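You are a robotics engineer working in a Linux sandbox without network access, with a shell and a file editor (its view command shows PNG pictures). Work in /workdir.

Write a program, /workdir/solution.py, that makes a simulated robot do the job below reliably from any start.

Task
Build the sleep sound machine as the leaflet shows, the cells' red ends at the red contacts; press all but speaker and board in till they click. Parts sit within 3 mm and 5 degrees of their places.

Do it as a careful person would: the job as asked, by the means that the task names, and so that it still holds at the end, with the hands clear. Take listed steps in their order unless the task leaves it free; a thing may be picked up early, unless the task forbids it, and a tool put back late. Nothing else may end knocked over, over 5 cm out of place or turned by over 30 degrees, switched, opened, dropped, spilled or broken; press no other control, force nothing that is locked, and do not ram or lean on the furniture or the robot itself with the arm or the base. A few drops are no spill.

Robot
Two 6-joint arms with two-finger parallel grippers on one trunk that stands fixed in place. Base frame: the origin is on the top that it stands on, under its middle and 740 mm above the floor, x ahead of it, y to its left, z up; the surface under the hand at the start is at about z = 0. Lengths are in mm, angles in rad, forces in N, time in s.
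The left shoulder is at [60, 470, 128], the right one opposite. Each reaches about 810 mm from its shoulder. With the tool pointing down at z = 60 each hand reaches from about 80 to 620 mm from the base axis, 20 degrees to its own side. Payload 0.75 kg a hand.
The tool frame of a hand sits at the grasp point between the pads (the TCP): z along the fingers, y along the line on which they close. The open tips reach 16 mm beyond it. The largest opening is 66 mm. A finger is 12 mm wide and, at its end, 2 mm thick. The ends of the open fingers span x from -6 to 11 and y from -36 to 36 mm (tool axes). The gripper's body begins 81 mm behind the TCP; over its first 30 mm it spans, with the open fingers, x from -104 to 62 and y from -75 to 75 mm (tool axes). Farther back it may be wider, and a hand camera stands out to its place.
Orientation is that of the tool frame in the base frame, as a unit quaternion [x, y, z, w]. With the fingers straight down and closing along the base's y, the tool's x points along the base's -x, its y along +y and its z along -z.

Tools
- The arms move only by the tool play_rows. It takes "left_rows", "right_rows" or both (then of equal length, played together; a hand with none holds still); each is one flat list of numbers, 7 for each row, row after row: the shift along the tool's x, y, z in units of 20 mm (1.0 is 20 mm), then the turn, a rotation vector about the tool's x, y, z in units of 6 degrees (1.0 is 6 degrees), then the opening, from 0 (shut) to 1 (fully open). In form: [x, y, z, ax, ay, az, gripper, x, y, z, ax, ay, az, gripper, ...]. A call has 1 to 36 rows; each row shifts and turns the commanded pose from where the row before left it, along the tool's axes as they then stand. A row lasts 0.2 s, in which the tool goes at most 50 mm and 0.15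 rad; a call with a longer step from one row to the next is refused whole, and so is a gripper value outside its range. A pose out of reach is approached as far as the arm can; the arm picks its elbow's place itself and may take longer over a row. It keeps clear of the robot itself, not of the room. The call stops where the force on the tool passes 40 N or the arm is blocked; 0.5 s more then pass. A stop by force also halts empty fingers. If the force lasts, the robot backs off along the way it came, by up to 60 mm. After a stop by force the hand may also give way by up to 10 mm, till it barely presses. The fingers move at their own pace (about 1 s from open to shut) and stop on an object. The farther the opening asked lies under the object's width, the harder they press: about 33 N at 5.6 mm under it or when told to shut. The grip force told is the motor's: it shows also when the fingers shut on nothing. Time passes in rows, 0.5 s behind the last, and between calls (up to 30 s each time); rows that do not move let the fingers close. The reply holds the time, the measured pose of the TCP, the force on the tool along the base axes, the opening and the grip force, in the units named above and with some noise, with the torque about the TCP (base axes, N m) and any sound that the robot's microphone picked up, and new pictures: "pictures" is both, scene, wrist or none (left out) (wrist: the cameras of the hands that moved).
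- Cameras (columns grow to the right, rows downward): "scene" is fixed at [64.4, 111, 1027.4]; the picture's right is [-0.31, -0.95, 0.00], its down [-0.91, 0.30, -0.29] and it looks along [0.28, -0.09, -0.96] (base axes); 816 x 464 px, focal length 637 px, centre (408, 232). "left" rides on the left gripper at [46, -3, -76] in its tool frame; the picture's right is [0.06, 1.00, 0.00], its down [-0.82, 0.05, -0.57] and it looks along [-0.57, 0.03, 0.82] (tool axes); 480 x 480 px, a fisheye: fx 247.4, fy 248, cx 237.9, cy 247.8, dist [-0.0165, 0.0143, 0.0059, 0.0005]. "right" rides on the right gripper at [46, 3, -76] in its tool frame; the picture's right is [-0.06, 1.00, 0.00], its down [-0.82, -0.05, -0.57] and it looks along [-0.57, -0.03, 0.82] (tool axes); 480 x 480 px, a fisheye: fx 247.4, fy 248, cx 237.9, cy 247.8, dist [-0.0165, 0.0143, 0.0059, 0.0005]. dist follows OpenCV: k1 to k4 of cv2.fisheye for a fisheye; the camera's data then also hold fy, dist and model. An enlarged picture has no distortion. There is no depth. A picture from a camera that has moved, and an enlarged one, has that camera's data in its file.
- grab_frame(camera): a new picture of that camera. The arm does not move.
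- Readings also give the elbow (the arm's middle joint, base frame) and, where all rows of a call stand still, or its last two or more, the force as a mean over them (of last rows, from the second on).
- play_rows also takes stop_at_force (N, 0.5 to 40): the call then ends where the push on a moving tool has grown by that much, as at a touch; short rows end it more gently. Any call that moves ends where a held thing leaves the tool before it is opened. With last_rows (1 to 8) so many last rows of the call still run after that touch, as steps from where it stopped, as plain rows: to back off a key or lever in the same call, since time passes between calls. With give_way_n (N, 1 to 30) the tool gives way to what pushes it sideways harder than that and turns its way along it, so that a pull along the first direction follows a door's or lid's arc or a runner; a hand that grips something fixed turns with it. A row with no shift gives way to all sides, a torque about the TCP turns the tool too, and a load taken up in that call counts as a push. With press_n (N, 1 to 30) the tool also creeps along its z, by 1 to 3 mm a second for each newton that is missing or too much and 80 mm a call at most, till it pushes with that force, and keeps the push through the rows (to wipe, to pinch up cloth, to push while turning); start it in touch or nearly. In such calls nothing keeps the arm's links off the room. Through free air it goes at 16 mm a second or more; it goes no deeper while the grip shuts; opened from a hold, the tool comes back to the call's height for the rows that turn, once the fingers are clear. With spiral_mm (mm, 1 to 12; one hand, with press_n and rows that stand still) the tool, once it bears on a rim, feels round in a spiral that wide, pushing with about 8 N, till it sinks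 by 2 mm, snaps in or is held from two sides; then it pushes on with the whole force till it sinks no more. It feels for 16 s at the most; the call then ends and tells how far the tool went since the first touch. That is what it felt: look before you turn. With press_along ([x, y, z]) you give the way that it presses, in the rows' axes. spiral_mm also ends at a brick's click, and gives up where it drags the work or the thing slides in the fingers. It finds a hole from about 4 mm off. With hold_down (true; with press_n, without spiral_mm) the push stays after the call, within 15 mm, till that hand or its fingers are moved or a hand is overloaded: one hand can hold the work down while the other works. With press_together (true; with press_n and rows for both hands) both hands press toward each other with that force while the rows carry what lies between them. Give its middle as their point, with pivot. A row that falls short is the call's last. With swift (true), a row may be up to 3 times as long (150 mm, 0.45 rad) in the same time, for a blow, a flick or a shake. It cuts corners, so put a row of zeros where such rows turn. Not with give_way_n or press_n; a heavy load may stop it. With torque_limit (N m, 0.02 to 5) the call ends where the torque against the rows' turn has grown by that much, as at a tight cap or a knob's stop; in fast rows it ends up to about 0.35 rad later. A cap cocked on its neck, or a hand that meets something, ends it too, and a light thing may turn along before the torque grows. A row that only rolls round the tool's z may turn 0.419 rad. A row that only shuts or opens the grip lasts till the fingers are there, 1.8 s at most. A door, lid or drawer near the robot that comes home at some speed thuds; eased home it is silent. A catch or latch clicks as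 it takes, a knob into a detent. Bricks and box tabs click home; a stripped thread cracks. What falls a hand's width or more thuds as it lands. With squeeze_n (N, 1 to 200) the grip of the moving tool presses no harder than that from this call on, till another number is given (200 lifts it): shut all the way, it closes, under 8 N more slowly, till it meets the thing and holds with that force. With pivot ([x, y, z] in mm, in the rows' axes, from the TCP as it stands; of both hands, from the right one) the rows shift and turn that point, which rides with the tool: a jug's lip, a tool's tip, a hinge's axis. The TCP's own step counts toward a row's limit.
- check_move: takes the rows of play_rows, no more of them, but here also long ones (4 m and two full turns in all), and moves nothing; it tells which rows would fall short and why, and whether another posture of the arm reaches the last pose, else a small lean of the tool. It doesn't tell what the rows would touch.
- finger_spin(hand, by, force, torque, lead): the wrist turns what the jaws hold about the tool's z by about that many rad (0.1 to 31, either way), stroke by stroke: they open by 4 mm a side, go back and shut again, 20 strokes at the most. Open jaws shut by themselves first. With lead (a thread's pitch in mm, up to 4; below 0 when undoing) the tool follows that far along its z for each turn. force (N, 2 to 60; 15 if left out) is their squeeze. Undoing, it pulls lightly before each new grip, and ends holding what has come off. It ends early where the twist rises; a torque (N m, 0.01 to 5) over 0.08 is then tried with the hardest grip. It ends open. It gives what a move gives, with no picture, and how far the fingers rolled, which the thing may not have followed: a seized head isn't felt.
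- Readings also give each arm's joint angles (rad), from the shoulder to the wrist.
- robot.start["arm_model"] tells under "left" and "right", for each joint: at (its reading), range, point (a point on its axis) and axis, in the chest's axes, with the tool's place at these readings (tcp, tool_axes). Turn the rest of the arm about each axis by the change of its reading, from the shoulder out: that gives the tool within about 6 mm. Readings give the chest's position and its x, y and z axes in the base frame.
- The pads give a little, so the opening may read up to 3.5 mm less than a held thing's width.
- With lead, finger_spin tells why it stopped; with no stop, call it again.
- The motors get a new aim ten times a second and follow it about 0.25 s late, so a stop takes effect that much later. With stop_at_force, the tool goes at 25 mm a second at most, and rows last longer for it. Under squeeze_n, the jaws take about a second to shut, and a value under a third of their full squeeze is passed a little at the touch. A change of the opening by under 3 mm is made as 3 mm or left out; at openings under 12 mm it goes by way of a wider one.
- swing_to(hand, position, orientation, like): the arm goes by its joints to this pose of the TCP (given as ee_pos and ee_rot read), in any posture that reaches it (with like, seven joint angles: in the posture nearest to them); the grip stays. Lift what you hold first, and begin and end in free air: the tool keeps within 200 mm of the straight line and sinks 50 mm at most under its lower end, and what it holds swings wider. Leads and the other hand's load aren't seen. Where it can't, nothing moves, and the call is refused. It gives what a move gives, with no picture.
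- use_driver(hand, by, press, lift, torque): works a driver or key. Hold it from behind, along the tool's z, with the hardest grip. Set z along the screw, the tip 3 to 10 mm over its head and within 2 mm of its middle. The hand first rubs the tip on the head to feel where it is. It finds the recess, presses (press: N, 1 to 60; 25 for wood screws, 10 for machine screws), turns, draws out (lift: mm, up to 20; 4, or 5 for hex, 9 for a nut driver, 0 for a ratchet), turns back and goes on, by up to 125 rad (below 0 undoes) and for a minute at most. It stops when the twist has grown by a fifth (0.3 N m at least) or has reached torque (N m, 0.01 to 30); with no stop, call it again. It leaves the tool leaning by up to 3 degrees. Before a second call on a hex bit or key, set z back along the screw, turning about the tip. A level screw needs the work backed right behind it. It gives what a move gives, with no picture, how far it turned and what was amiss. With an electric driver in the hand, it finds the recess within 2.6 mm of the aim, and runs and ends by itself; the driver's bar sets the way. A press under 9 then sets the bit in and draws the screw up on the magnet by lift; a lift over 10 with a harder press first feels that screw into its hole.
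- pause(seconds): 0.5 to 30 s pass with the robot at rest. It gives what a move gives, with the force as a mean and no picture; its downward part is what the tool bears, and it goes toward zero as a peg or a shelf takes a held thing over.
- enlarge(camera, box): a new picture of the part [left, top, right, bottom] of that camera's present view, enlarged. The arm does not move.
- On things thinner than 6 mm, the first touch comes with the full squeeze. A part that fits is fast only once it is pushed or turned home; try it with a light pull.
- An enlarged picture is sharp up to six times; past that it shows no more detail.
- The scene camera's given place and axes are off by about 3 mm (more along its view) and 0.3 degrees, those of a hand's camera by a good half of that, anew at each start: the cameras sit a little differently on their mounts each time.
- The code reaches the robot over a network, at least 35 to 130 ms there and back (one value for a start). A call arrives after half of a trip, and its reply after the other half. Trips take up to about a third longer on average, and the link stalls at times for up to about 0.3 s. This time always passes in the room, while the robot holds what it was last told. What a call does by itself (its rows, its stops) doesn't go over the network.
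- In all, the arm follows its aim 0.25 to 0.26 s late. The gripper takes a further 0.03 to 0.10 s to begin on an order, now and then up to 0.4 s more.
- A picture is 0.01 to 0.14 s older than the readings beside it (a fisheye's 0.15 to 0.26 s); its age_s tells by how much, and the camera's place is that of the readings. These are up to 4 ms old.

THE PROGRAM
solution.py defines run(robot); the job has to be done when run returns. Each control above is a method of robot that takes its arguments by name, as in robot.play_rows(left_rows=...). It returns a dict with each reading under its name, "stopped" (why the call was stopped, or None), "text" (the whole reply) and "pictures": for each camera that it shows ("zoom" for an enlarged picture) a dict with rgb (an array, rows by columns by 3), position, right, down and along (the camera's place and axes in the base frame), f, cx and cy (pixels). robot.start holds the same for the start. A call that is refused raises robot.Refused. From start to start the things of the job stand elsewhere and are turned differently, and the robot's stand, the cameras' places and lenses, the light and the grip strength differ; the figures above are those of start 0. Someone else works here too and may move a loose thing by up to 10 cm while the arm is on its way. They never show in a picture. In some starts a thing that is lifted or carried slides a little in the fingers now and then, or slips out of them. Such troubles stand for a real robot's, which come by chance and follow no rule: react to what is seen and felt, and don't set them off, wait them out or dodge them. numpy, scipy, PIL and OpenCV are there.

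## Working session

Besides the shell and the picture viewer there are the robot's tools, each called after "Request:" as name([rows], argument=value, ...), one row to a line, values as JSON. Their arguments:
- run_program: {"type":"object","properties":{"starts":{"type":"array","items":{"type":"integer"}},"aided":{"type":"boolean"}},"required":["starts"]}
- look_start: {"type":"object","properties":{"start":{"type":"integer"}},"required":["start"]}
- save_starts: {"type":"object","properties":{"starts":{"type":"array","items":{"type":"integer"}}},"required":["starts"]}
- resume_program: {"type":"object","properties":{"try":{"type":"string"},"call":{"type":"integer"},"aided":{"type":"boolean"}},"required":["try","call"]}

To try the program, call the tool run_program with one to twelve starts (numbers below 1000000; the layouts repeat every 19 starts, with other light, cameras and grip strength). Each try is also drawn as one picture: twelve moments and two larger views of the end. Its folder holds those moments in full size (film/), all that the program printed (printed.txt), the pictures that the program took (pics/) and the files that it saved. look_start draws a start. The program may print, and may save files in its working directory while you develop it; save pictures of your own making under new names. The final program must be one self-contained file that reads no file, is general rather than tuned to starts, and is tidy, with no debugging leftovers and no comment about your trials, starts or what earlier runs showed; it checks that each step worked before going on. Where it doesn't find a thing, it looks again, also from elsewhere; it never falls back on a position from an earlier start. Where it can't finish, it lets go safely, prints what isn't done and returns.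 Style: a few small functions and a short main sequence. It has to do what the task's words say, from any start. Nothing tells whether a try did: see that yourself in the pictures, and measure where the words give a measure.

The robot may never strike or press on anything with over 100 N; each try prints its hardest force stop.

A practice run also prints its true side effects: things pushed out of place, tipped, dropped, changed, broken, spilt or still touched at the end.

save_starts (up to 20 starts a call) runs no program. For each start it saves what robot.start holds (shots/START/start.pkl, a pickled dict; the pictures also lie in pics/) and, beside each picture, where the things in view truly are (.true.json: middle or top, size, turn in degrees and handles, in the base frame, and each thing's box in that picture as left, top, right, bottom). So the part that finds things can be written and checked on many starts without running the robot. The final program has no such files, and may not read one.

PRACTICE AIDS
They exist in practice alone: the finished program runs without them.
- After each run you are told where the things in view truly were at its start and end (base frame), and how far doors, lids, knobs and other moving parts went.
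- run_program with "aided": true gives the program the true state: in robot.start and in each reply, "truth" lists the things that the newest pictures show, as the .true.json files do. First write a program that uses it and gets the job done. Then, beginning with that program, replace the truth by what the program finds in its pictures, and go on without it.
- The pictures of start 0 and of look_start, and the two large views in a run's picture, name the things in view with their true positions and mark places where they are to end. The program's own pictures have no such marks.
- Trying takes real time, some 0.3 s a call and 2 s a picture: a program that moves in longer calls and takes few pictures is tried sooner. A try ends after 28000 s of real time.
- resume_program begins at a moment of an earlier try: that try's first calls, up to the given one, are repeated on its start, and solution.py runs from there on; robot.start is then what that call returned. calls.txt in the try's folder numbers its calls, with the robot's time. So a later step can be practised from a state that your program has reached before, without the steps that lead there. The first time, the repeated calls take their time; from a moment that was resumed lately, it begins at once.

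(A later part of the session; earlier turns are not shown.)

```bash
cd /workdir; cat > mont.py <<'E'
import pickle,numpy as np,cv2,json
from PIL import Image
ims=[pickle.load(open(f'shots/{i}/start.pkl','rb'))['pictures']['scene']['rgb'] for i in range(19)]
for k in range(0,19,6):
    s=ims[k:k+6]
    while len(s)<6: s.append(np.zeros_like(ims[0]))
    Image.fromarray(np.vstack([np.hstack(s[j:j+2]) for j in (0,2,4)])).save(f'/tmp/m{k//6}.png')
for i in range(19):
    p=pickle.load(open(f'shots/{i}/start.pkl','rb'))
    print('start',i,p['pictures']['scene']['position'],p['pictures']['scene']['along'],p['pictures']['scene']['f'],p['left_ee_pos'],p['right_ee_pos'],p['chest position'])
    T={}
    for c in('scene','left','right'):
        for t in json.load(open(f'shots/{i}/pics/000_{c}.true.json'))['things']:
            T[(t['name'],tuple(t['centre']))]=t
    for k in sorted(T):
        t=T[k];print('   ',t['name'],t['centre'],t['size'],t['yaw'],t['tilt'],t['foot_top_z'])
E
python3 mont.py
```

```text
start 0 [  64.4  111.  1027.4] [ 0.2778 -0.0922 -0.9562] 637.4 [334.6, 109.9, 211.4] [328.0, -129.0, 211.9] [-0.1, -0.0, 128.0]
    cell tray [319.0, 276.0, 7.0] [220.0, 220.0, 14.0] -89.0 0 [0.0, 14.0]
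    circuit board [371.0, 354.0, 25.0] [92.0, 46.0, 28.0] 169.0 13 [4.0, 47.0]
    control knob [166.0, -340.0, 8.0] [22.0, 22.0, 16.0] -150.0 0 [0.0, 16.0]
    control knob [267.0, -248.0, 12.0] [22.0, 22.0, 16.0] -96.0 0 [4.0, 20.0]
    cover tray [332.0, -254.0, 6.0] [220.0, 220.0, 12.0] -96.0 0 [0.0, 12.0]
    leaflet [584.0, 38.0, 133.0] [420.0, 193.0, 265.0] -95.0 0 [0.0, 265.0]
    lithium cell [248.0, 327.0, 11.0] [50.0, 14.0, 14.0] -89.0 0 [4.0, 18.0]
    lithium cell [293.0, 328.0, 11.0] [50.0, 14.0, 14.0] 91.0 0 [4.0, 18.0]
    power button [316.0, -258.0, 11.0] [14.0, 14.0, 13.0] -96.0 0 [4.0, 17.0]
    small speaker [273.0, 222.0, 19.0] [45.0, 45.0, 30.0] -89.0 0 [4.0, 34.0]
    sound cartridge [318.0, -313.0, 23.0] [26.0, 9.0, 37.0] -96.0 0 [5.0, 42.0]
    sound machine chassis [357.0, 25.0, 17.0] [160.0, 58.0, 34.0] 17.0 0 [0.0, 34.0]
    sound machine cover [389.0, -260.0, 25.0] [160.0, 58.0, 41.0] -96.0 0 [4.0, 45.0]
    speaker grille [292.0, -195.0, 12.0] [47.0, 47.0, 15.0] -96.0 0 [4.0, 19.0]
start 1 [-90.3 439.6 870.4] [ 0.3528 -0.4906 -0.7968] 637.4 [321.0, 146.5, 261.0] [307.0, -173.2, 253.1] [-0.0, 0.1, 128.1]
    cell tray [270.0, 285.0, 7.0] [220.0, 220.0, 14.0] -90.0 0 [0.0, 14.0]
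    circuit board [350.0, 190.0, 25.0] [92.0, 46.0, 28.0] 140.0 8 [4.0, 46.0]
    control knob [-6.0, -233.0, 8.0] [22.0, 22.0, 16.0] -46.0 0 [0.0, 16.0]
    control knob [212.0, -216.0, 12.0] [22.0, 22.0, 16.0] -86.0 0 [4.0, 20.0]
    cover tray [276.0, -212.0, 6.0] [220.0, 220.0, 12.0] -86.0 0 [0.0, 12.0]
    leaflet [526.0, 63.0, 133.0] [420.0, 193.0, 265.0] -92.0 0 [0.0, 265.0]
    lithium cell [200.0, 338.0, 11.0] [50.0, 14.0, 14.0] -90.0 0 [4.0, 18.0]
    lithium cell [245.0, 338.0, 11.0] [50.0, 14.0, 14.0] 90.0 0 [4.0, 18.0]
    power button [262.0, -218.0, 11.0] [14.0, 14.0, 13.0] -86.0 0 [4.0, 17.0]
    small speaker [222.0, 233.0, 19.0] [45.0, 45.0, 30.0] -90.0 0 [4.0, 34.0]
    sound cartridge [272.0, -272.0, 23.0] [26.0, 9.0, 37.0] -86.0 0 [5.0, 42.0]
    sound machine chassis [230.0, 22.0, 17.0] [160.0, 58.0, 34.0] 168.0 0 [0.0, 34.0]
    sound machine cover [334.0, -208.0, 25.0] [160.0, 58.0, 41.0] -86.0 0 [4.0, 45.0]
    speaker grille [228.0, -160.0, 12.0] [47.0, 47.0, 15.0] -86.0 0 [4.0, 19.0]
start 2 [-95.9  15.6 650.9] [ 0.4767  0.1152 -0.8715] 316.2 [340.2, 89.9, 210.9] [302.0, -182.2, 250.6] [0.2, -0.0, 128.0]
    cell tray [235.0, 244.0, 7.0] [220.0, 220.0, 14.0] -88.0 0 [0.0, 14.0]
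    circuit board [158.0, 345.0, 25.0] [92.0, 46.0, 28.0] 170.0 0 [11.0, 39.0]
    control knob [70.0, -295.0, 8.0] [22.0, 22.0, 16.0] 86.0 0 [0.0, 16.0]
    control knob [155.0, -265.0, 12.0] [22.0, 22.0, 16.0] -90.0 0 [4.0, 20.0]
    cover tray [220.0, -265.0, 6.0] [220.0, 220.0, 12.0] -90.0 0 [0.0, 12.0]
    leaflet [501.0, -41.0, 133.0] [420.0, 193.0, 265.0] -90.0 0 [0.0, 265.0]
    lithium cell [163.0, 293.0, 11.0] [50.0, 14.0, 14.0] -88.0 0 [4.0, 18.0]
    lithium cell [208.0, 296.0, 11.0] [50.0, 14.0, 14.0] 92.0 0 [4.0, 18.0]
    power button [205.0, -270.0, 11.0] [14.0, 14.0, 13.0] -90.0 0 [4.0, 17.0]
    small speaker [189.0, 190.0, 19.0] [45.0, 45.0, 30.0] -88.0 0 [4.0, 34.0]
    sound cartridge [212.0, -325.0, 23.0] [26.0, 9.0, 37.0] -90.0 0 [5.0, 42.0]
    sound machine chassis [258.0, -24.0, 17.0] [160.0, 58.0, 34.0] -89.0 0 [0.0, 34.0]
    sound machine cover [278.0, -265.0, 25.0] [160.0, 58.0, 41.0] -90.0 0 [4.0, 45.0]
    speaker grille [175.0, -210.0, 12.0] [47.0, 47.0, 15.0] -90.0 0 [4.0, 19.0]
start 3 [-342.  -566.8  367.8] [ 0.6982  0.6582 -0.2817] 637.4 [339.2, 96.7, 236.1] [330.2, -123.7, 212.1] [-0.0, -0.1, 127.9]
    cell tray [275.0, 290.0, 7.0] [220.0, 220.0, 14.0] -94.0 0 [0.0, 14.0]
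    circuit board [347.0, 197.0, 24.0] [92.0, 46.0, 28.0] -38.0 7 [4.0, 44.0]
    control knob [163.0, -251.0, 12.0] [22.0, 22.0, 16.0] -121.0 0 [4.0, 20.0]
    control knob [205.0, -205.0, 12.0] [22.0, 22.0, 16.0] -104.0 0 [4.0, 20.0]
    cover tray [268.0, -220.0, 6.0] [220.0, 220.0, 12.0] -104.0 0 [0.0, 12.0]
    leaflet [533.0, 27.0, 133.0] [420.0, 193.0, 265.0] -87.0 0 [0.0, 265.0]
    lithium cell [209.0, 348.0, 11.0] [50.0, 14.0, 14.0] -94.0 0 [4.0, 18.0]
    lithium cell [254.0, 345.0, 11.0] [50.0, 14.0, 14.0] 86.0 0 [4.0, 18.0]
    power button [252.0, -221.0, 11.0] [14.0, 14.0, 13.0] -104.0 0 [4.0, 17.0]
    small speaker [224.0, 241.0, 19.0] [45.0, 45.0, 30.0] -94.0 0 [4.0, 34.0]
    sound cartridge [246.0, -276.0, 23.0] [26.0, 9.0, 37.0] -104.0 0 [5.0, 42.0]
    sound machine chassis [288.0, 6.0, 17.0] [160.0, 58.0, 34.0] -46.0 0 [0.0, 34.0]
    sound machine cover [324.0, -234.0, 25.0] [160.0, 58.0, 41.0] -104.0 0 [4.0, 45.0]
    speaker grille [237.0, -156.0, 12.0] [47.0, 47.0, 15.0] -104.0 0 [4.0, 19.0]
start 4 [-552.1 -809.8  474. ] [ 0.6638  0.684  -0.3024] 637.4 [331.9, 117.5, 211.2] [328.8, -127.6, 233.3] [0.1, 0.0, 128.0]
    cell tray [270.0, 285.0, 7.0] [220.0, 220.0, 14.0] -90.0 0 [0.0, 14.0]
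    circuit board [338.0, 180.0, 25.0] [92.0, 46.0, 28.0] 76.0 8 [4.0, 46.0]
    control knob [74.0, -250.0, 8.0] [22.0, 22.0, 16.0] -58.0 0 [0.0, 16.0]
    control knob [205.0, -215.0, 12.0] [22.0, 22.0, 16.0] -90.0 0 [4.0, 20.0]
    cover tray [270.0, -215.0, 6.0] [220.0, 220.0, 12.0] -90.0 0 [0.0, 12.0]
    leaflet [549.0, 43.0, 133.0] [420.0, 193.0, 265.0] -88.0 0 [0.0, 265.0]
    lithium cell [200.0, 338.0, 11.0] [50.0, 14.0, 14.0] -90.0 0 [4.0, 18.0]
    lithium cell [245.0, 338.0, 11.0] [50.0, 14.0, 14.0] 90.0 0 [4.0, 18.0]
    power button [255.0, -220.0, 11.0] [14.0, 14.0, 13.0] -90.0 0 [4.0, 17.0]
    small speaker [222.0, 233.0, 19.0] [45.0, 45.0, 30.0] -90.0 0 [4.0, 34.0]
    sound cartridge [262.0, -275.0, 23.0] [26.0, 9.0, 37.0] -90.0 0 [5.0, 42.0]
    sound machine chassis [269.0, 23.0, 17.0] [160.0, 58.0, 34.0] -57.0 0 [0.0, 34.0]
    sound machine cover [328.0, -215.0, 25.0] [160.0, 58.0, 41.0] -90.0 0 [4.0, 45.0]
    speaker grille [225.0, -160.0, 12.0] [47.0, 47.0, 15.0] -90.0 0 [4.0, 19.0]
start 5 [-229.4 -548.8  669.5] [ 0.4526  0.5958 -0.6634] 497.4 [319.2, 151.0, 277.9] [340.6, -93.2, 211.0] [0.0, 0.1, 128.0]
    cell tray [272.0, 287.0, 7.0] [220.0, 220.0, 14.0] -93.0 0 [0.0, 14.0]
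    circuit board [346.0, 226.0, 23.0] [92.0, 46.0, 28.0] -36.0 5 [4.0, 41.0]
    control knob [76.0, -319.0, 8.0] [22.0, 22.0, 16.0] 20.0 0 [0.0, 16.0]
    control knob [202.0, -184.0, 12.0] [22.0, 22.0, 16.0] -95.0 0 [4.0, 20.0]
    cover tray [267.0, -190.0, 6.0] [220.0, 220.0, 12.0] -95.0 0 [0.0, 12.0]
    leaflet [527.0, -12.0, 133.0] [420.0, 193.0, 265.0] -92.0 0 [0.0, 265.0]
    lithium cell [204.0, 343.0, 11.0] [50.0, 14.0, 14.0] -93.0 0 [4.0, 18.0]
    lithium cell [249.0, 341.0, 11.0] [50.0, 14.0, 14.0] 87.0 0 [4.0, 18.0]
    power button [251.0, -193.0, 11.0] [14.0, 14.0, 13.0] -95.0 0 [4.0, 17.0]
    small speaker [222.0, 237.0, 19.0] [45.0, 45.0, 30.0] -93.0 0 [4.0, 34.0]
    sound cartridge [254.0, -249.0, 23.0] [26.0, 9.0, 37.0] -95.0 0 [5.0, 42.0]
    sound machine chassis [242.0, 107.0, 17.0] [160.0, 58.0, 34.0] -15.0 0 [0.0, 34.0]
    sound machine cover [324.0, -195.0, 25.0] [160.0, 58.0, 41.0] -95.0 0 [4.0, 45.0]
    speaker grille [226.0, -131.0, 12.0] [47.0, 47.0, 15.0] -95.0 0 [4.0, 19.0]
start 6 [-226.2  296.2 1334.1] [ 0.3557 -0.1633 -0.9202] 637.4 [324.9, 136.1, 211.6] [327.9, -127.0, 211.3] [0.2, -0.1, 127.9]
    cell tray [269.0, 301.0, 7.0] [220.0, 220.0, 14.0] -84.0 0 [0.0, 14.0]
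    circuit board [322.0, 392.0, 27.0] [92.0, 46.0, 28.0] 51.0 4 [10.0, 44.0]
    control knob [205.0, -215.0, 12.0] [22.0, 22.0, 16.0] -90.0 0 [4.0, 20.0]
    control knob [232.0, -350.0, 8.0] [22.0, 22.0, 16.0] 22.0 0 [0.0, 16.0]
    cover tray [270.0, -215.0, 6.0] [220.0, 220.0, 12.0] -90.0 0 [0.0, 12.0]
    leaflet [526.0, 12.0, 133.0] [420.0, 193.0, 265.0] -94.0 0 [0.0, 265.0]
    lithium cell [194.0, 347.0, 11.0] [50.0, 14.0, 14.0] -84.0 0 [4.0, 18.0]
    lithium cell [239.0, 351.0, 11.0] [50.0, 14.0, 14.0] 96.0 0 [4.0, 18.0]
    power button [255.0, -220.0, 11.0] [14.0, 14.0, 13.0] -90.0 0 [4.0, 17.0]
    small speaker [227.0, 245.0, 19.0] [45.0, 45.0, 30.0] -84.0 0 [4.0, 34.0]
    sound cartridge [262.0, -275.0, 23.0] [26.0, 9.0, 37.0] -90.0 0 [5.0, 42.0]
    sound machine chassis [244.0, 31.0, 17.0] [160.0, 58.0, 34.0] 22.0 0 [0.0, 34.0]
    sound machine cover [328.0, -215.0, 25.0] [160.0, 58.0, 41.0] -90.0 0 [4.0, 45.0]
    speaker grille [225.0, -160.0, 12.0] [47.0, 47.0, 15.0] -90.0 0 [4.0, 19.0]
start 7 [-369.7 -616.2 1005.8] [ 0.457   0.5373 -0.7089] 637.4 [356.5, 216.6, 212.1] [339.3, -96.4, 210.6] [0.2, 0.0, 128.1]
    cell tray [284.0, 285.0, 7.0] [220.0, 220.0, 14.0] -88.0 0 [0.0, 14.0]
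    circuit board [348.0, 391.0, 25.0] [92.0, 46.0, 28.0] -180.0 0 [11.0, 39.0]
    control knob [124.0, -276.0, 8.0] [22.0, 22.0, 16.0] 79.0 0 [0.0, 16.0]
    control knob [212.0, -208.0, 12.0] [22.0, 22.0, 16.0] -91.0 0 [4.0, 20.0]
    cover tray [277.0, -209.0, 6.0] [220.0, 220.0, 12.0] -91.0 0 [0.0, 12.0]
    leaflet [556.0, 78.0, 133.0] [420.0, 193.0, 265.0] -90.0 0 [0.0, 265.0]
    lithium cell [213.0, 336.0, 11.0] [50.0, 14.0, 14.0] -88.0 0 [4.0, 18.0]
    lithium cell [258.0, 337.0, 11.0] [50.0, 14.0, 14.0] 92.0 0 [4.0, 18.0]
    power button [262.0, -214.0, 11.0] [14.0, 14.0, 13.0] -91.0 0 [4.0, 17.0]
    small speaker [238.0, 232.0, 19.0] [45.0, 45.0, 30.0] -88.0 0 [4.0, 34.0]
    sound cartridge [269.0, -269.0, 23.0] [26.0, 9.0, 37.0] -91.0 0 [5.0, 42.0]
    sound machine chassis [280.0, 16.0, 17.0] [160.0, 58.0, 34.0] -142.0 0 [0.0, 34.0]
    sound machine cover [335.0, -210.0, 25.0] [160.0, 58.0, 41.0] -91.0 0 [4.0, 45.0]
    speaker grille [233.0, -153.0, 12.0] [47.0, 47.0, 15.0] -91.0 0 [4.0, 19.0]
start 8 [-120.   105.3 1359.9] [ 0.3208 -0.0816 -0.9436] 637.4 [343.2, 80.0, 210.7] [263.4, -118.7, 288.0] [-0.0, -0.0, 128.0]
    cell tray [333.0, 260.0, 7.0] [220.0, 220.0, 14.0] -87.0 0 [0.0, 14.0]
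    circuit board [439.0, 309.0, 25.0] [92.0, 46.0, 28.0] 168.0 6 [6.0, 45.0]
    control knob [36.0, -286.0, 8.0] [22.0, 22.0, 16.0] -25.0 0 [0.0, 16.0]
    control knob [255.0, -265.0, 12.0] [22.0, 22.0, 16.0] -90.0 0 [4.0, 20.0]
    cover tray [320.0, -265.0, 6.0] [220.0, 220.0, 12.0] -90.0 0 [0.0, 12.0]
    leaflet [573.0, -14.0, 133.0] [420.0, 193.0, 265.0] -89.0 0 [0.0, 265.0]
    lithium cell [261.0, 310.0, 11.0] [50.0, 14.0, 14.0] -87.0 0 [4.0, 18.0]
    lithium cell [306.0, 312.0, 11.0] [50.0, 14.0, 14.0] 93.0 0 [4.0, 18.0]
    power button [305.0, -270.0, 11.0] [14.0, 14.0, 13.0] -90.0 0 [4.0, 17.0]
    small speaker [287.0, 206.0, 19.0] [45.0, 45.0, 30.0] -87.0 0 [4.0, 34.0]
    sound cartridge [312.0, -325.0, 23.0] [26.0, 9.0, 37.0] -90.0 0 [5.0, 42.0]
    sound machine chassis [281.0, -4.0, 17.0] [160.0, 58.0, 34.0] 174.0 0 [0.0, 34.0]
    sound machine cover [378.0, -265.0, 25.0] [160.0, 58.0, 41.0] -90.0 0 [4.0, 45.0]
    speaker grille [275.0, -210.0, 12.0] [47.0, 47.0, 15.0] -90.0 0 [4.0, 19.0]
start 9 [ -369.3 -1146.5  1109.5] [ 0.4161  0.6552 -0.6305] 637.4 [338.4, 98.0, 211.2] [447.0, -336.3, 212.1] [-0.1, -0.0, 128.0]
    cell tray [301.0, 172.0, 7.0] [220.0, 220.0, 14.0] -100.0 0 [0.0, 14.0]
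    circuit board [403.0, 217.0, 27.0] [92.0, 46.0, 28.0] 115.0 6 [8.0, 46.0]
    control knob [91.0, -284.0, 8.0] [22.0, 22.0, 16.0] 151.0 0 [0.0, 16.0]
    control knob [257.0, -259.0, 12.0] [22.0, 22.0, 16.0] -89.0 0 [4.0, 20.0]
    cover tray [322.0, -258.0, 6.0] [220.0, 220.0, 12.0] -89.0 0 [0.0, 12.0]
    leaflet [598.0, 22.0, 133.0] [420.0, 193.0, 265.0] -90.0 0 [0.0, 265.0]
    lithium cell [241.0, 236.0, 11.0] [50.0, 14.0, 14.0] -100.0 0 [4.0, 18.0]
    lithium cell [285.0, 229.0, 11.0] [50.0, 14.0, 14.0] 80.0 0 [4.0, 18.0]
    power button [307.0, -263.0, 11.0] [14.0, 14.0, 13.0] -89.0 0 [4.0, 17.0]
    small speaker [244.0, 129.0, 19.0] [45.0, 45.0, 30.0] -100.0 0 [4.0, 34.0]
    sound cartridge [315.0, -318.0, 23.0] [26.0, 9.0, 37.0] -89.0 0 [5.0, 42.0]
    sound machine chassis [302.0, -54.0, 17.0] [160.0, 58.0, 34.0] -149.0 0 [0.0, 34.0]
    sound machine cover [380.0, -257.0, 25.0] [160.0, 58.0, 41.0] -89.0 0 [4.0, 45.0]
    speaker grille [276.0, -204.0, 12.0] [47.0, 47.0, 15.0] -89.0 0 [4.0, 19.0]
start 10 [ 14.7 -16.  980.9] [ 0.2881 -0.0265 -0.9572] 637.4 [334.4, 109.9, 211.5] [283.4, -211.6, 285.8] [-0.1, -0.1, 128.1]
    cell tray [327.0, 207.0, 7.0] [220.0, 220.0, 14.0] -87.0 0 [0.0, 14.0]
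    circuit board [389.0, 132.0, 22.0] [92.0, 46.0, 28.0] 13.0 9 [4.0, 40.0]
    control knob [253.0, -344.0, 12.0] [22.0, 22.0, 16.0] -66.0 0 [4.0, 20.0]
    control knob [255.0, -265.0, 12.0] [22.0, 22.0, 16.0] -90.0 0 [4.0, 20.0]
    cover tray [320.0, -265.0, 6.0] [220.0, 220.0, 12.0] -90.0 0 [0.0, 12.0]
    leaflet [581.0, 81.0, 133.0] [420.0, 193.0, 265.0] -92.0 0 [0.0, 265.0]
    lithium cell [255.0, 256.0, 11.0] [50.0, 14.0, 14.0] -87.0 0 [4.0, 18.0]
    lithium cell [300.0, 259.0, 11.0] [50.0, 14.0, 14.0] 93.0 0 [4.0, 18.0]
    power button [305.0, -270.0, 11.0] [14.0, 14.0, 13.0] -90.0 0 [4.0, 17.0]
    small speaker [282.0, 153.0, 19.0] [45.0, 45.0, 30.0] -87.0 0 [4.0, 34.0]
    sound cartridge [312.0, -325.0, 23.0] [26.0, 9.0, 37.0] -90.0 0 [5.0, 42.0]
    sound machine chassis [351.0, 25.0, 17.0] [160.0, 58.0, 34.0] 164.0 0 [0.0, 34.0]
    sound machine cover [378.0, -265.0, 25.0] [160.0, 58.0, 41.0] -90.0 0 [4.0, 45.0]
    speaker grille [275.0, -210.0, 12.0] [47.0, 47.0, 15.0] -90.0 0 [4.0, 19.0]
start 11 [-57.5 -50.2 977.6] [ 0.2921  0.1594 -0.943 ] 584.6 [317.1, 156.4, 266.9] [262.9, -120.7, 211.8] [0.1, -0.1, 127.9]
    cell tray [333.0, 270.0, 7.0] [220.0, 220.0, 14.0] -88.0 0 [0.0, 14.0]
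    circuit board [302.0, 393.0, 21.0] [92.0, 46.0, 28.0] -178.0 20 [0.0, 42.0]
    control knob [214.0, -297.0, 12.0] [22.0, 22.0, 16.0] 132.0 0 [4.0, 20.0]
    control knob [260.0, -213.0, 12.0] [22.0, 22.0, 16.0] -100.0 0 [4.0, 20.0]
    cover tray [324.0, -225.0, 6.0] [220.0, 220.0, 12.0] -100.0 0 [0.0, 12.0]
    leaflet [576.0, -46.0, 133.0] [420.0, 193.0, 265.0] -92.0 0 [0.0, 265.0]
    lithium cell [261.0, 320.0, 11.0] [50.0, 14.0, 14.0] -88.0 0 [4.0, 18.0]
    lithium cell [306.0, 322.0, 11.0] [50.0, 14.0, 14.0] 92.0 0 [4.0, 18.0]
    power button [309.0, -227.0, 11.0] [14.0, 14.0, 13.0] -100.0 0 [4.0, 17.0]
    small speaker [288.0, 216.0, 19.0] [45.0, 45.0, 30.0] -88.0 0 [4.0, 34.0]
    sound cartridge [306.0, -282.0, 23.0] [26.0, 9.0, 37.0] -100.0 0 [5.0, 42.0]
    sound machine chassis [289.0, -12.0, 17.0] [160.0, 58.0, 34.0] 22.0 0 [0.0, 34.0]
    sound machine cover [381.0, -235.0, 25.0] [160.0, 58.0, 41.0] -100.0 0 [4.0, 45.0]
    speaker grille [290.0, -162.0, 12.0] [47.0, 47.0, 15.0] -100.0 0 [4.0, 19.0]
start 12 [  88.7 -800.6  406.9] [ 0.2245  0.9054 -0.3602] 580.4 [341.6, 88.3, 246.3] [371.4, -189.1, 212.1] [0.0, -0.1, 128.2]
    cell tray [327.0, 259.0, 7.0] [220.0, 220.0, 14.0] -84.0 0 [0.0, 14.0]
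    circuit board [382.0, 270.0, 28.0] [92.0, 46.0, 28.0] -57.0 11 [4.0, 52.0]
    control knob [180.0, -330.0, 8.0] [22.0, 22.0, 16.0] -178.0 0 [0.0, 16.0]
    control knob [255.0, -265.0, 12.0] [22.0, 22.0, 16.0] -90.0 0 [4.0, 20.0]
    cover tray [320.0, -265.0, 6.0] [220.0, 220.0, 12.0] -90.0 0 [0.0, 12.0]
    leaflet [577.0, -91.0, 133.0] [420.0, 193.0, 265.0] -93.0 0 [0.0, 265.0]
    lithium cell [251.0, 304.0, 11.0] [50.0, 14.0, 14.0] -84.0 0 [4.0, 18.0]
    lithium cell [296.0, 309.0, 11.0] [50.0, 14.0, 14.0] 96.0 0 [4.0, 18.0]
    power button [305.0, -270.0, 11.0] [14.0, 14.0, 13.0] -90.0 0 [4.0, 17.0]
    small speaker [284.0, 202.0, 19.0] [45.0, 45.0, 30.0] -84.0 0 [4.0, 34.0]
    sound cartridge [312.0, -325.0, 23.0] [26.0, 9.0, 37.0] -90.0 0 [5.0, 42.0]
    sound machine chassis [359.0, -14.0, 17.0] [160.0, 58.0, 34.0] -8.0 0 [0.0, 34.0]
    sound machine cover [378.0, -265.0, 25.0] [160.0, 58.0, 41.0] -90.0 0 [4.0, 45.0]
    speaker grille [275.0, -210.0, 12.0] [47.0, 47.0, 15.0] -90.0 0 [4.0, 19.0]
start 13 [  39.7 -218.3  997. ] [ 0.1567  0.214  -0.9642] 521.7 [371.8, 189.1, 211.6] [267.8, -107.7, 268.9] [0.1, -0.0, 127.9]
    cell tray [286.0, 300.0, 7.0] [220.0, 220.0, 14.0] -85.0 0 [0.0, 14.0]
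    circuit board [315.0, 336.0, 28.0] [92.0, 46.0, 28.0] -100.0 0 [14.0, 42.0]
    control knob [78.0, -311.0, 8.0] [22.0, 22.0, 16.0] -13.0 0 [0.0, 16.0]
    control knob [215.0, -204.0, 12.0] [22.0, 22.0, 16.0] -91.0 0 [4.0, 20.0]
    cover tray [280.0, -205.0, 6.0] [220.0, 220.0, 12.0] -91.0 0 [0.0, 12.0]
    leaflet [525.0, -7.0, 133.0] [420.0, 193.0, 265.0] -88.0 0 [0.0, 265.0]
    lithium cell [212.0, 347.0, 11.0] [50.0, 14.0, 14.0] -85.0 0 [4.0, 18.0]
    lithium cell [257.0, 351.0, 11.0] [50.0, 14.0, 14.0] 95.0 0 [4.0, 18.0]
    power button [265.0, -210.0, 11.0] [14.0, 14.0, 13.0] -91.0 0 [4.0, 17.0]
    small speaker [243.0, 244.0, 19.0] [45.0, 45.0, 30.0] -85.0 0 [4.0, 34.0]
    sound cartridge [271.0, -265.0, 23.0] [26.0, 9.0, 37.0] -91.0 0 [5.0, 42.0]
    sound machine chassis [273.0, 74.0, 17.0] [160.0, 58.0, 34.0] 26.0 0 [0.0, 34.0]
    sound machine cover [338.0, -207.0, 25.0] [160.0, 58.0, 41.0] -91.0 0 [4.0, 45.0]
    speaker grille [236.0, -149.0, 12.0] [47.0, 47.0, 15.0] -91.0 0 [4.0, 19.0]
start 14 [-165.7   43.5 1287.8] [ 0.3714 -0.0221 -0.9282] 637.4 [337.0, 100.6, 211.2] [369.1, -194.2, 211.7] [-0.1, -0.2, 128.0]
    cell tray [331.0, 297.0, 7.0] [220.0, 220.0, 14.0] -83.0 0 [0.0, 14.0]
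    circuit board [396.0, 290.0, 26.0] [92.0, 46.0, 28.0] -168.0 13 [4.0, 49.0]
    control knob [222.0, -300.0, 12.0] [22.0, 22.0, 16.0] 64.0 0 [4.0, 20.0]
    control knob [258.0, -219.0, 12.0] [22.0, 22.0, 16.0] -97.0 0 [4.0, 20.0]
    cover tray [322.0, -226.0, 6.0] [220.0, 220.0, 12.0] -97.0 0 [0.0, 12.0]
    leaflet [585.0, 24.0, 133.0] [420.0, 193.0, 265.0] -87.0 0 [0.0, 265.0]
    lithium cell [255.0, 341.0, 11.0] [50.0, 14.0, 14.0] -83.0 0 [4.0, 18.0]
    lithium cell [299.0, 347.0, 11.0] [50.0, 14.0, 14.0] 97.0 0 [4.0, 18.0]
    power button [307.0, -229.0, 11.0] [14.0, 14.0, 13.0] -97.0 0 [4.0, 17.0]
    small speaker [290.0, 240.0, 19.0] [45.0, 45.0, 30.0] -83.0 0 [4.0, 34.0]
    sound cartridge [307.0, -285.0, 23.0] [26.0, 9.0, 37.0] -97.0 0 [5.0, 42.0]
    sound machine chassis [333.0, 17.0, 17.0] [160.0, 58.0, 34.0] -91.0 0 [0.0, 34.0]
    sound machine cover [380.0, -233.0, 25.0] [160.0, 58.0, 41.0] -97.0 0 [4.0, 45.0]
    speaker grille [284.0, -166.0, 12.0] [47.0, 47.0, 15.0] -97.0 0 [4.0, 19.0]
start 15 [ -6.1 109.5 994.8] [ 0.2673 -0.1336 -0.9543] 637.4 [380.2, 169.9, 211.6] [338.4, -99.3, 210.9] [-0.2, -0.0, 128.1]
    cell tray [264.0, 306.0, 7.0] [220.0, 220.0, 14.0] -84.0 0 [0.0, 14.0]
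    circuit board [344.0, 248.0, 22.0] [92.0, 46.0, 28.0] -70.0 4 [4.0, 40.0]
    control knob [84.0, -256.0, 8.0] [22.0, 22.0, 16.0] -31.0 0 [0.0, 16.0]
    control knob [214.0, -197.0, 12.0] [22.0, 22.0, 16.0] -89.0 0 [4.0, 20.0]
    cover tray [279.0, -196.0, 6.0] [220.0, 220.0, 12.0] -89.0 0 [0.0, 12.0]
    leaflet [547.0, 94.0, 133.0] [420.0, 193.0, 265.0] -88.0 0 [0.0, 265.0]
    lithium cell [189.0, 352.0, 11.0] [50.0, 14.0, 14.0] -84.0 0 [4.0, 18.0]
    lithium cell [234.0, 356.0, 11.0] [50.0, 14.0, 14.0] 96.0 0 [4.0, 18.0]
    power button [264.0, -201.0, 11.0] [14.0, 14.0, 13.0] -89.0 0 [4.0, 17.0]
    small speaker [222.0, 250.0, 19.0] [45.0, 45.0, 30.0] -84.0 0 [4.0, 34.0]
    sound cartridge [272.0, -256.0, 23.0] [26.0, 9.0, 37.0] -89.0 0 [5.0, 42.0]
    sound machine chassis [245.0, 51.0, 17.0] [160.0, 58.0, 34.0] 3.0 0 [0.0, 34.0]
    sound machine cover [337.0, -196.0, 25.0] [160.0, 58.0, 41.0] -89.0 0 [4.0, 45.0]
    speaker grille [234.0, -142.0, 12.0] [47.0, 47.0, 15.0] -89.0 0 [4.0, 19.0]
start 16 [-291.6 -584.   516.6] [ 0.6074  0.6141 -0.5039] 522.8 [345.6, 69.0, 231.9] [363.0, -204.7, 211.9] [-0.1, -0.0, 127.9]
    cell tray [333.0, 228.0, 7.0] [220.0, 220.0, 14.0] -88.0 0 [0.0, 14.0]
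    circuit board [359.0, 188.0, 23.0] [92.0, 46.0, 28.0] 103.0 6 [4.0, 43.0]
    control knob [61.0, -309.0, 8.0] [22.0, 22.0, 16.0] -109.0 0 [0.0, 16.0]
    control knob [263.0, -245.0, 12.0] [22.0, 22.0, 16.0] -88.0 0 [4.0, 20.0]
    cover tray [328.0, -243.0, 6.0] [220.0, 220.0, 12.0] -88.0 0 [0.0, 12.0]
    leaflet [586.0, -87.0, 133.0] [420.0, 193.0, 265.0] -95.0 0 [0.0, 265.0]
    lithium cell [261.0, 279.0, 11.0] [50.0, 14.0, 14.0] -88.0 0 [4.0, 18.0]
    lithium cell [306.0, 280.0, 11.0] [50.0, 14.0, 14.0] 92.0 0 [4.0, 18.0]
    power button [313.0, -248.0, 11.0] [14.0, 14.0, 13.0] -88.0 0 [4.0, 17.0]
    small speaker [287.0, 175.0, 19.0] [45.0, 45.0, 30.0] -88.0 0 [4.0, 34.0]
    sound cartridge [322.0, -303.0, 23.0] [26.0, 9.0, 37.0] -88.0 0 [5.0, 42.0]
    sound machine chassis [329.0, -18.0, 17.0] [160.0, 58.0, 34.0] -25.0 0 [0.0, 34.0]
    sound machine cover [386.0, -241.0, 25.0] [160.0, 58.0, 41.0] -88.0 0 [4.0, 45.0]
    speaker grille [281.0, -189.0, 12.0] [47.0, 47.0, 15.0] -88.0 0 [4.0, 19.0]
start 17 [-291.4 -407.8  668. ] [ 0.6062  0.4738 -0.6387] 637.4 [328.0, 128.8, 211.7] [309.3, -170.5, 235.1] [0.0, -0.0, 128.0]
    cell tray [279.0, 299.0, 7.0] [220.0, 220.0, 14.0] -97.0 0 [0.0, 14.0]
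    circuit board [288.0, 175.0, 23.0] [92.0, 46.0, 28.0] 74.0 11 [0.0, 46.0]
    control knob [179.0, -254.0, 12.0] [22.0, 22.0, 16.0] -56.0 0 [4.0, 20.0]
    control knob [205.0, -215.0, 12.0] [22.0, 22.0, 16.0] -90.0 0 [4.0, 20.0]
    cover tray [270.0, -215.0, 6.0] [220.0, 220.0, 12.0] -90.0 0 [0.0, 12.0]
    leaflet [528.0, -74.0, 133.0] [420.0, 193.0, 265.0] -93.0 0 [0.0, 265.0]
    lithium cell [216.0, 361.0, 11.0] [50.0, 14.0, 14.0] -97.0 0 [4.0, 18.0]
    lithium cell [261.0, 355.0, 11.0] [50.0, 14.0, 14.0] 83.0 0 [4.0, 18.0]
    power button [255.0, -220.0, 11.0] [14.0, 14.0, 13.0] -90.0 0 [4.0, 17.0]
    small speaker [224.0, 254.0, 19.0] [45.0, 45.0, 30.0] -97.0 0 [4.0, 34.0]
    sound cartridge [262.0, -275.0, 23.0] [26.0, 9.0, 37.0] -90.0 0 [5.0, 42.0]
    sound machine chassis [276.0, 13.0, 17.0] [160.0, 58.0, 34.0] -160.0 0 [0.0, 34.0]
    sound machine cover [328.0, -215.0, 25.0] [160.0, 58.0, 41.0] -90.0 0 [4.0, 45.0]
    speaker grille [225.0, -160.0, 12.0] [47.0, 47.0, 15.0] -90.0 0 [4.0, 19.0]
start 18 [-93.1 -13.7 653.3] [ 0.511  -0.1058 -0.853 ] 381.9 [330.2, 123.4, 246.7] [321.6, -145.8, 272.4] [0.3, 0.2, 128.0]
    cell tray [272.0, 275.0, 7.0] [220.0, 220.0, 14.0] -86.0 0 [0.0, 14.0]
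    circuit board [362.0, 176.0, 25.0] [92.0, 46.0, 28.0] 160.0 0 [11.0, 39.0]
    control knob [107.0, -328.0, 8.0] [22.0, 22.0, 16.0] 82.0 0 [0.0, 16.0]
    control knob [210.0, -199.0, 12.0] [22.0, 22.0, 16.0] -89.0 0 [4.0, 20.0]
    cover tray [275.0, -199.0, 6.0] [220.0, 220.0, 12.0] -89.0 0 [0.0, 12.0]
    leaflet [542.0, 3.0, 133.0] [420.0, 193.0, 265.0] -92.0 0 [0.0, 265.0]
    lithium cell [198.0, 323.0, 11.0] [50.0, 14.0, 14.0] -86.0 0 [4.0, 18.0]
    lithium cell [243.0, 327.0, 11.0] [50.0, 14.0, 14.0] 94.0 0 [4.0, 18.0]
    power button [260.0, -204.0, 11.0] [14.0, 14.0, 13.0] -89.0 0 [4.0, 17.0]
    small speaker [228.0, 220.0, 19.0] [45.0, 45.0, 30.0] -86.0 0 [4.0, 34.0]
    sound cartridge [268.0, -259.0, 23.0] [26.0, 9.0, 37.0] -89.0 0 [5.0, 42.0]
    sound machine chassis [299.0, 7.0, 17.0] [160.0, 58.0, 34.0] -44.0 0 [0.0, 34.0]
    sound machine cover [333.0, -198.0, 25.0] [160.0, 58.0, 41.0] -89.0 0 [4.0, 45.0]
    speaker grille [229.0, -144.0, 12.0] [47.0, 47.0, 15.0] -89.0 0 [4.0, 19.0]
```

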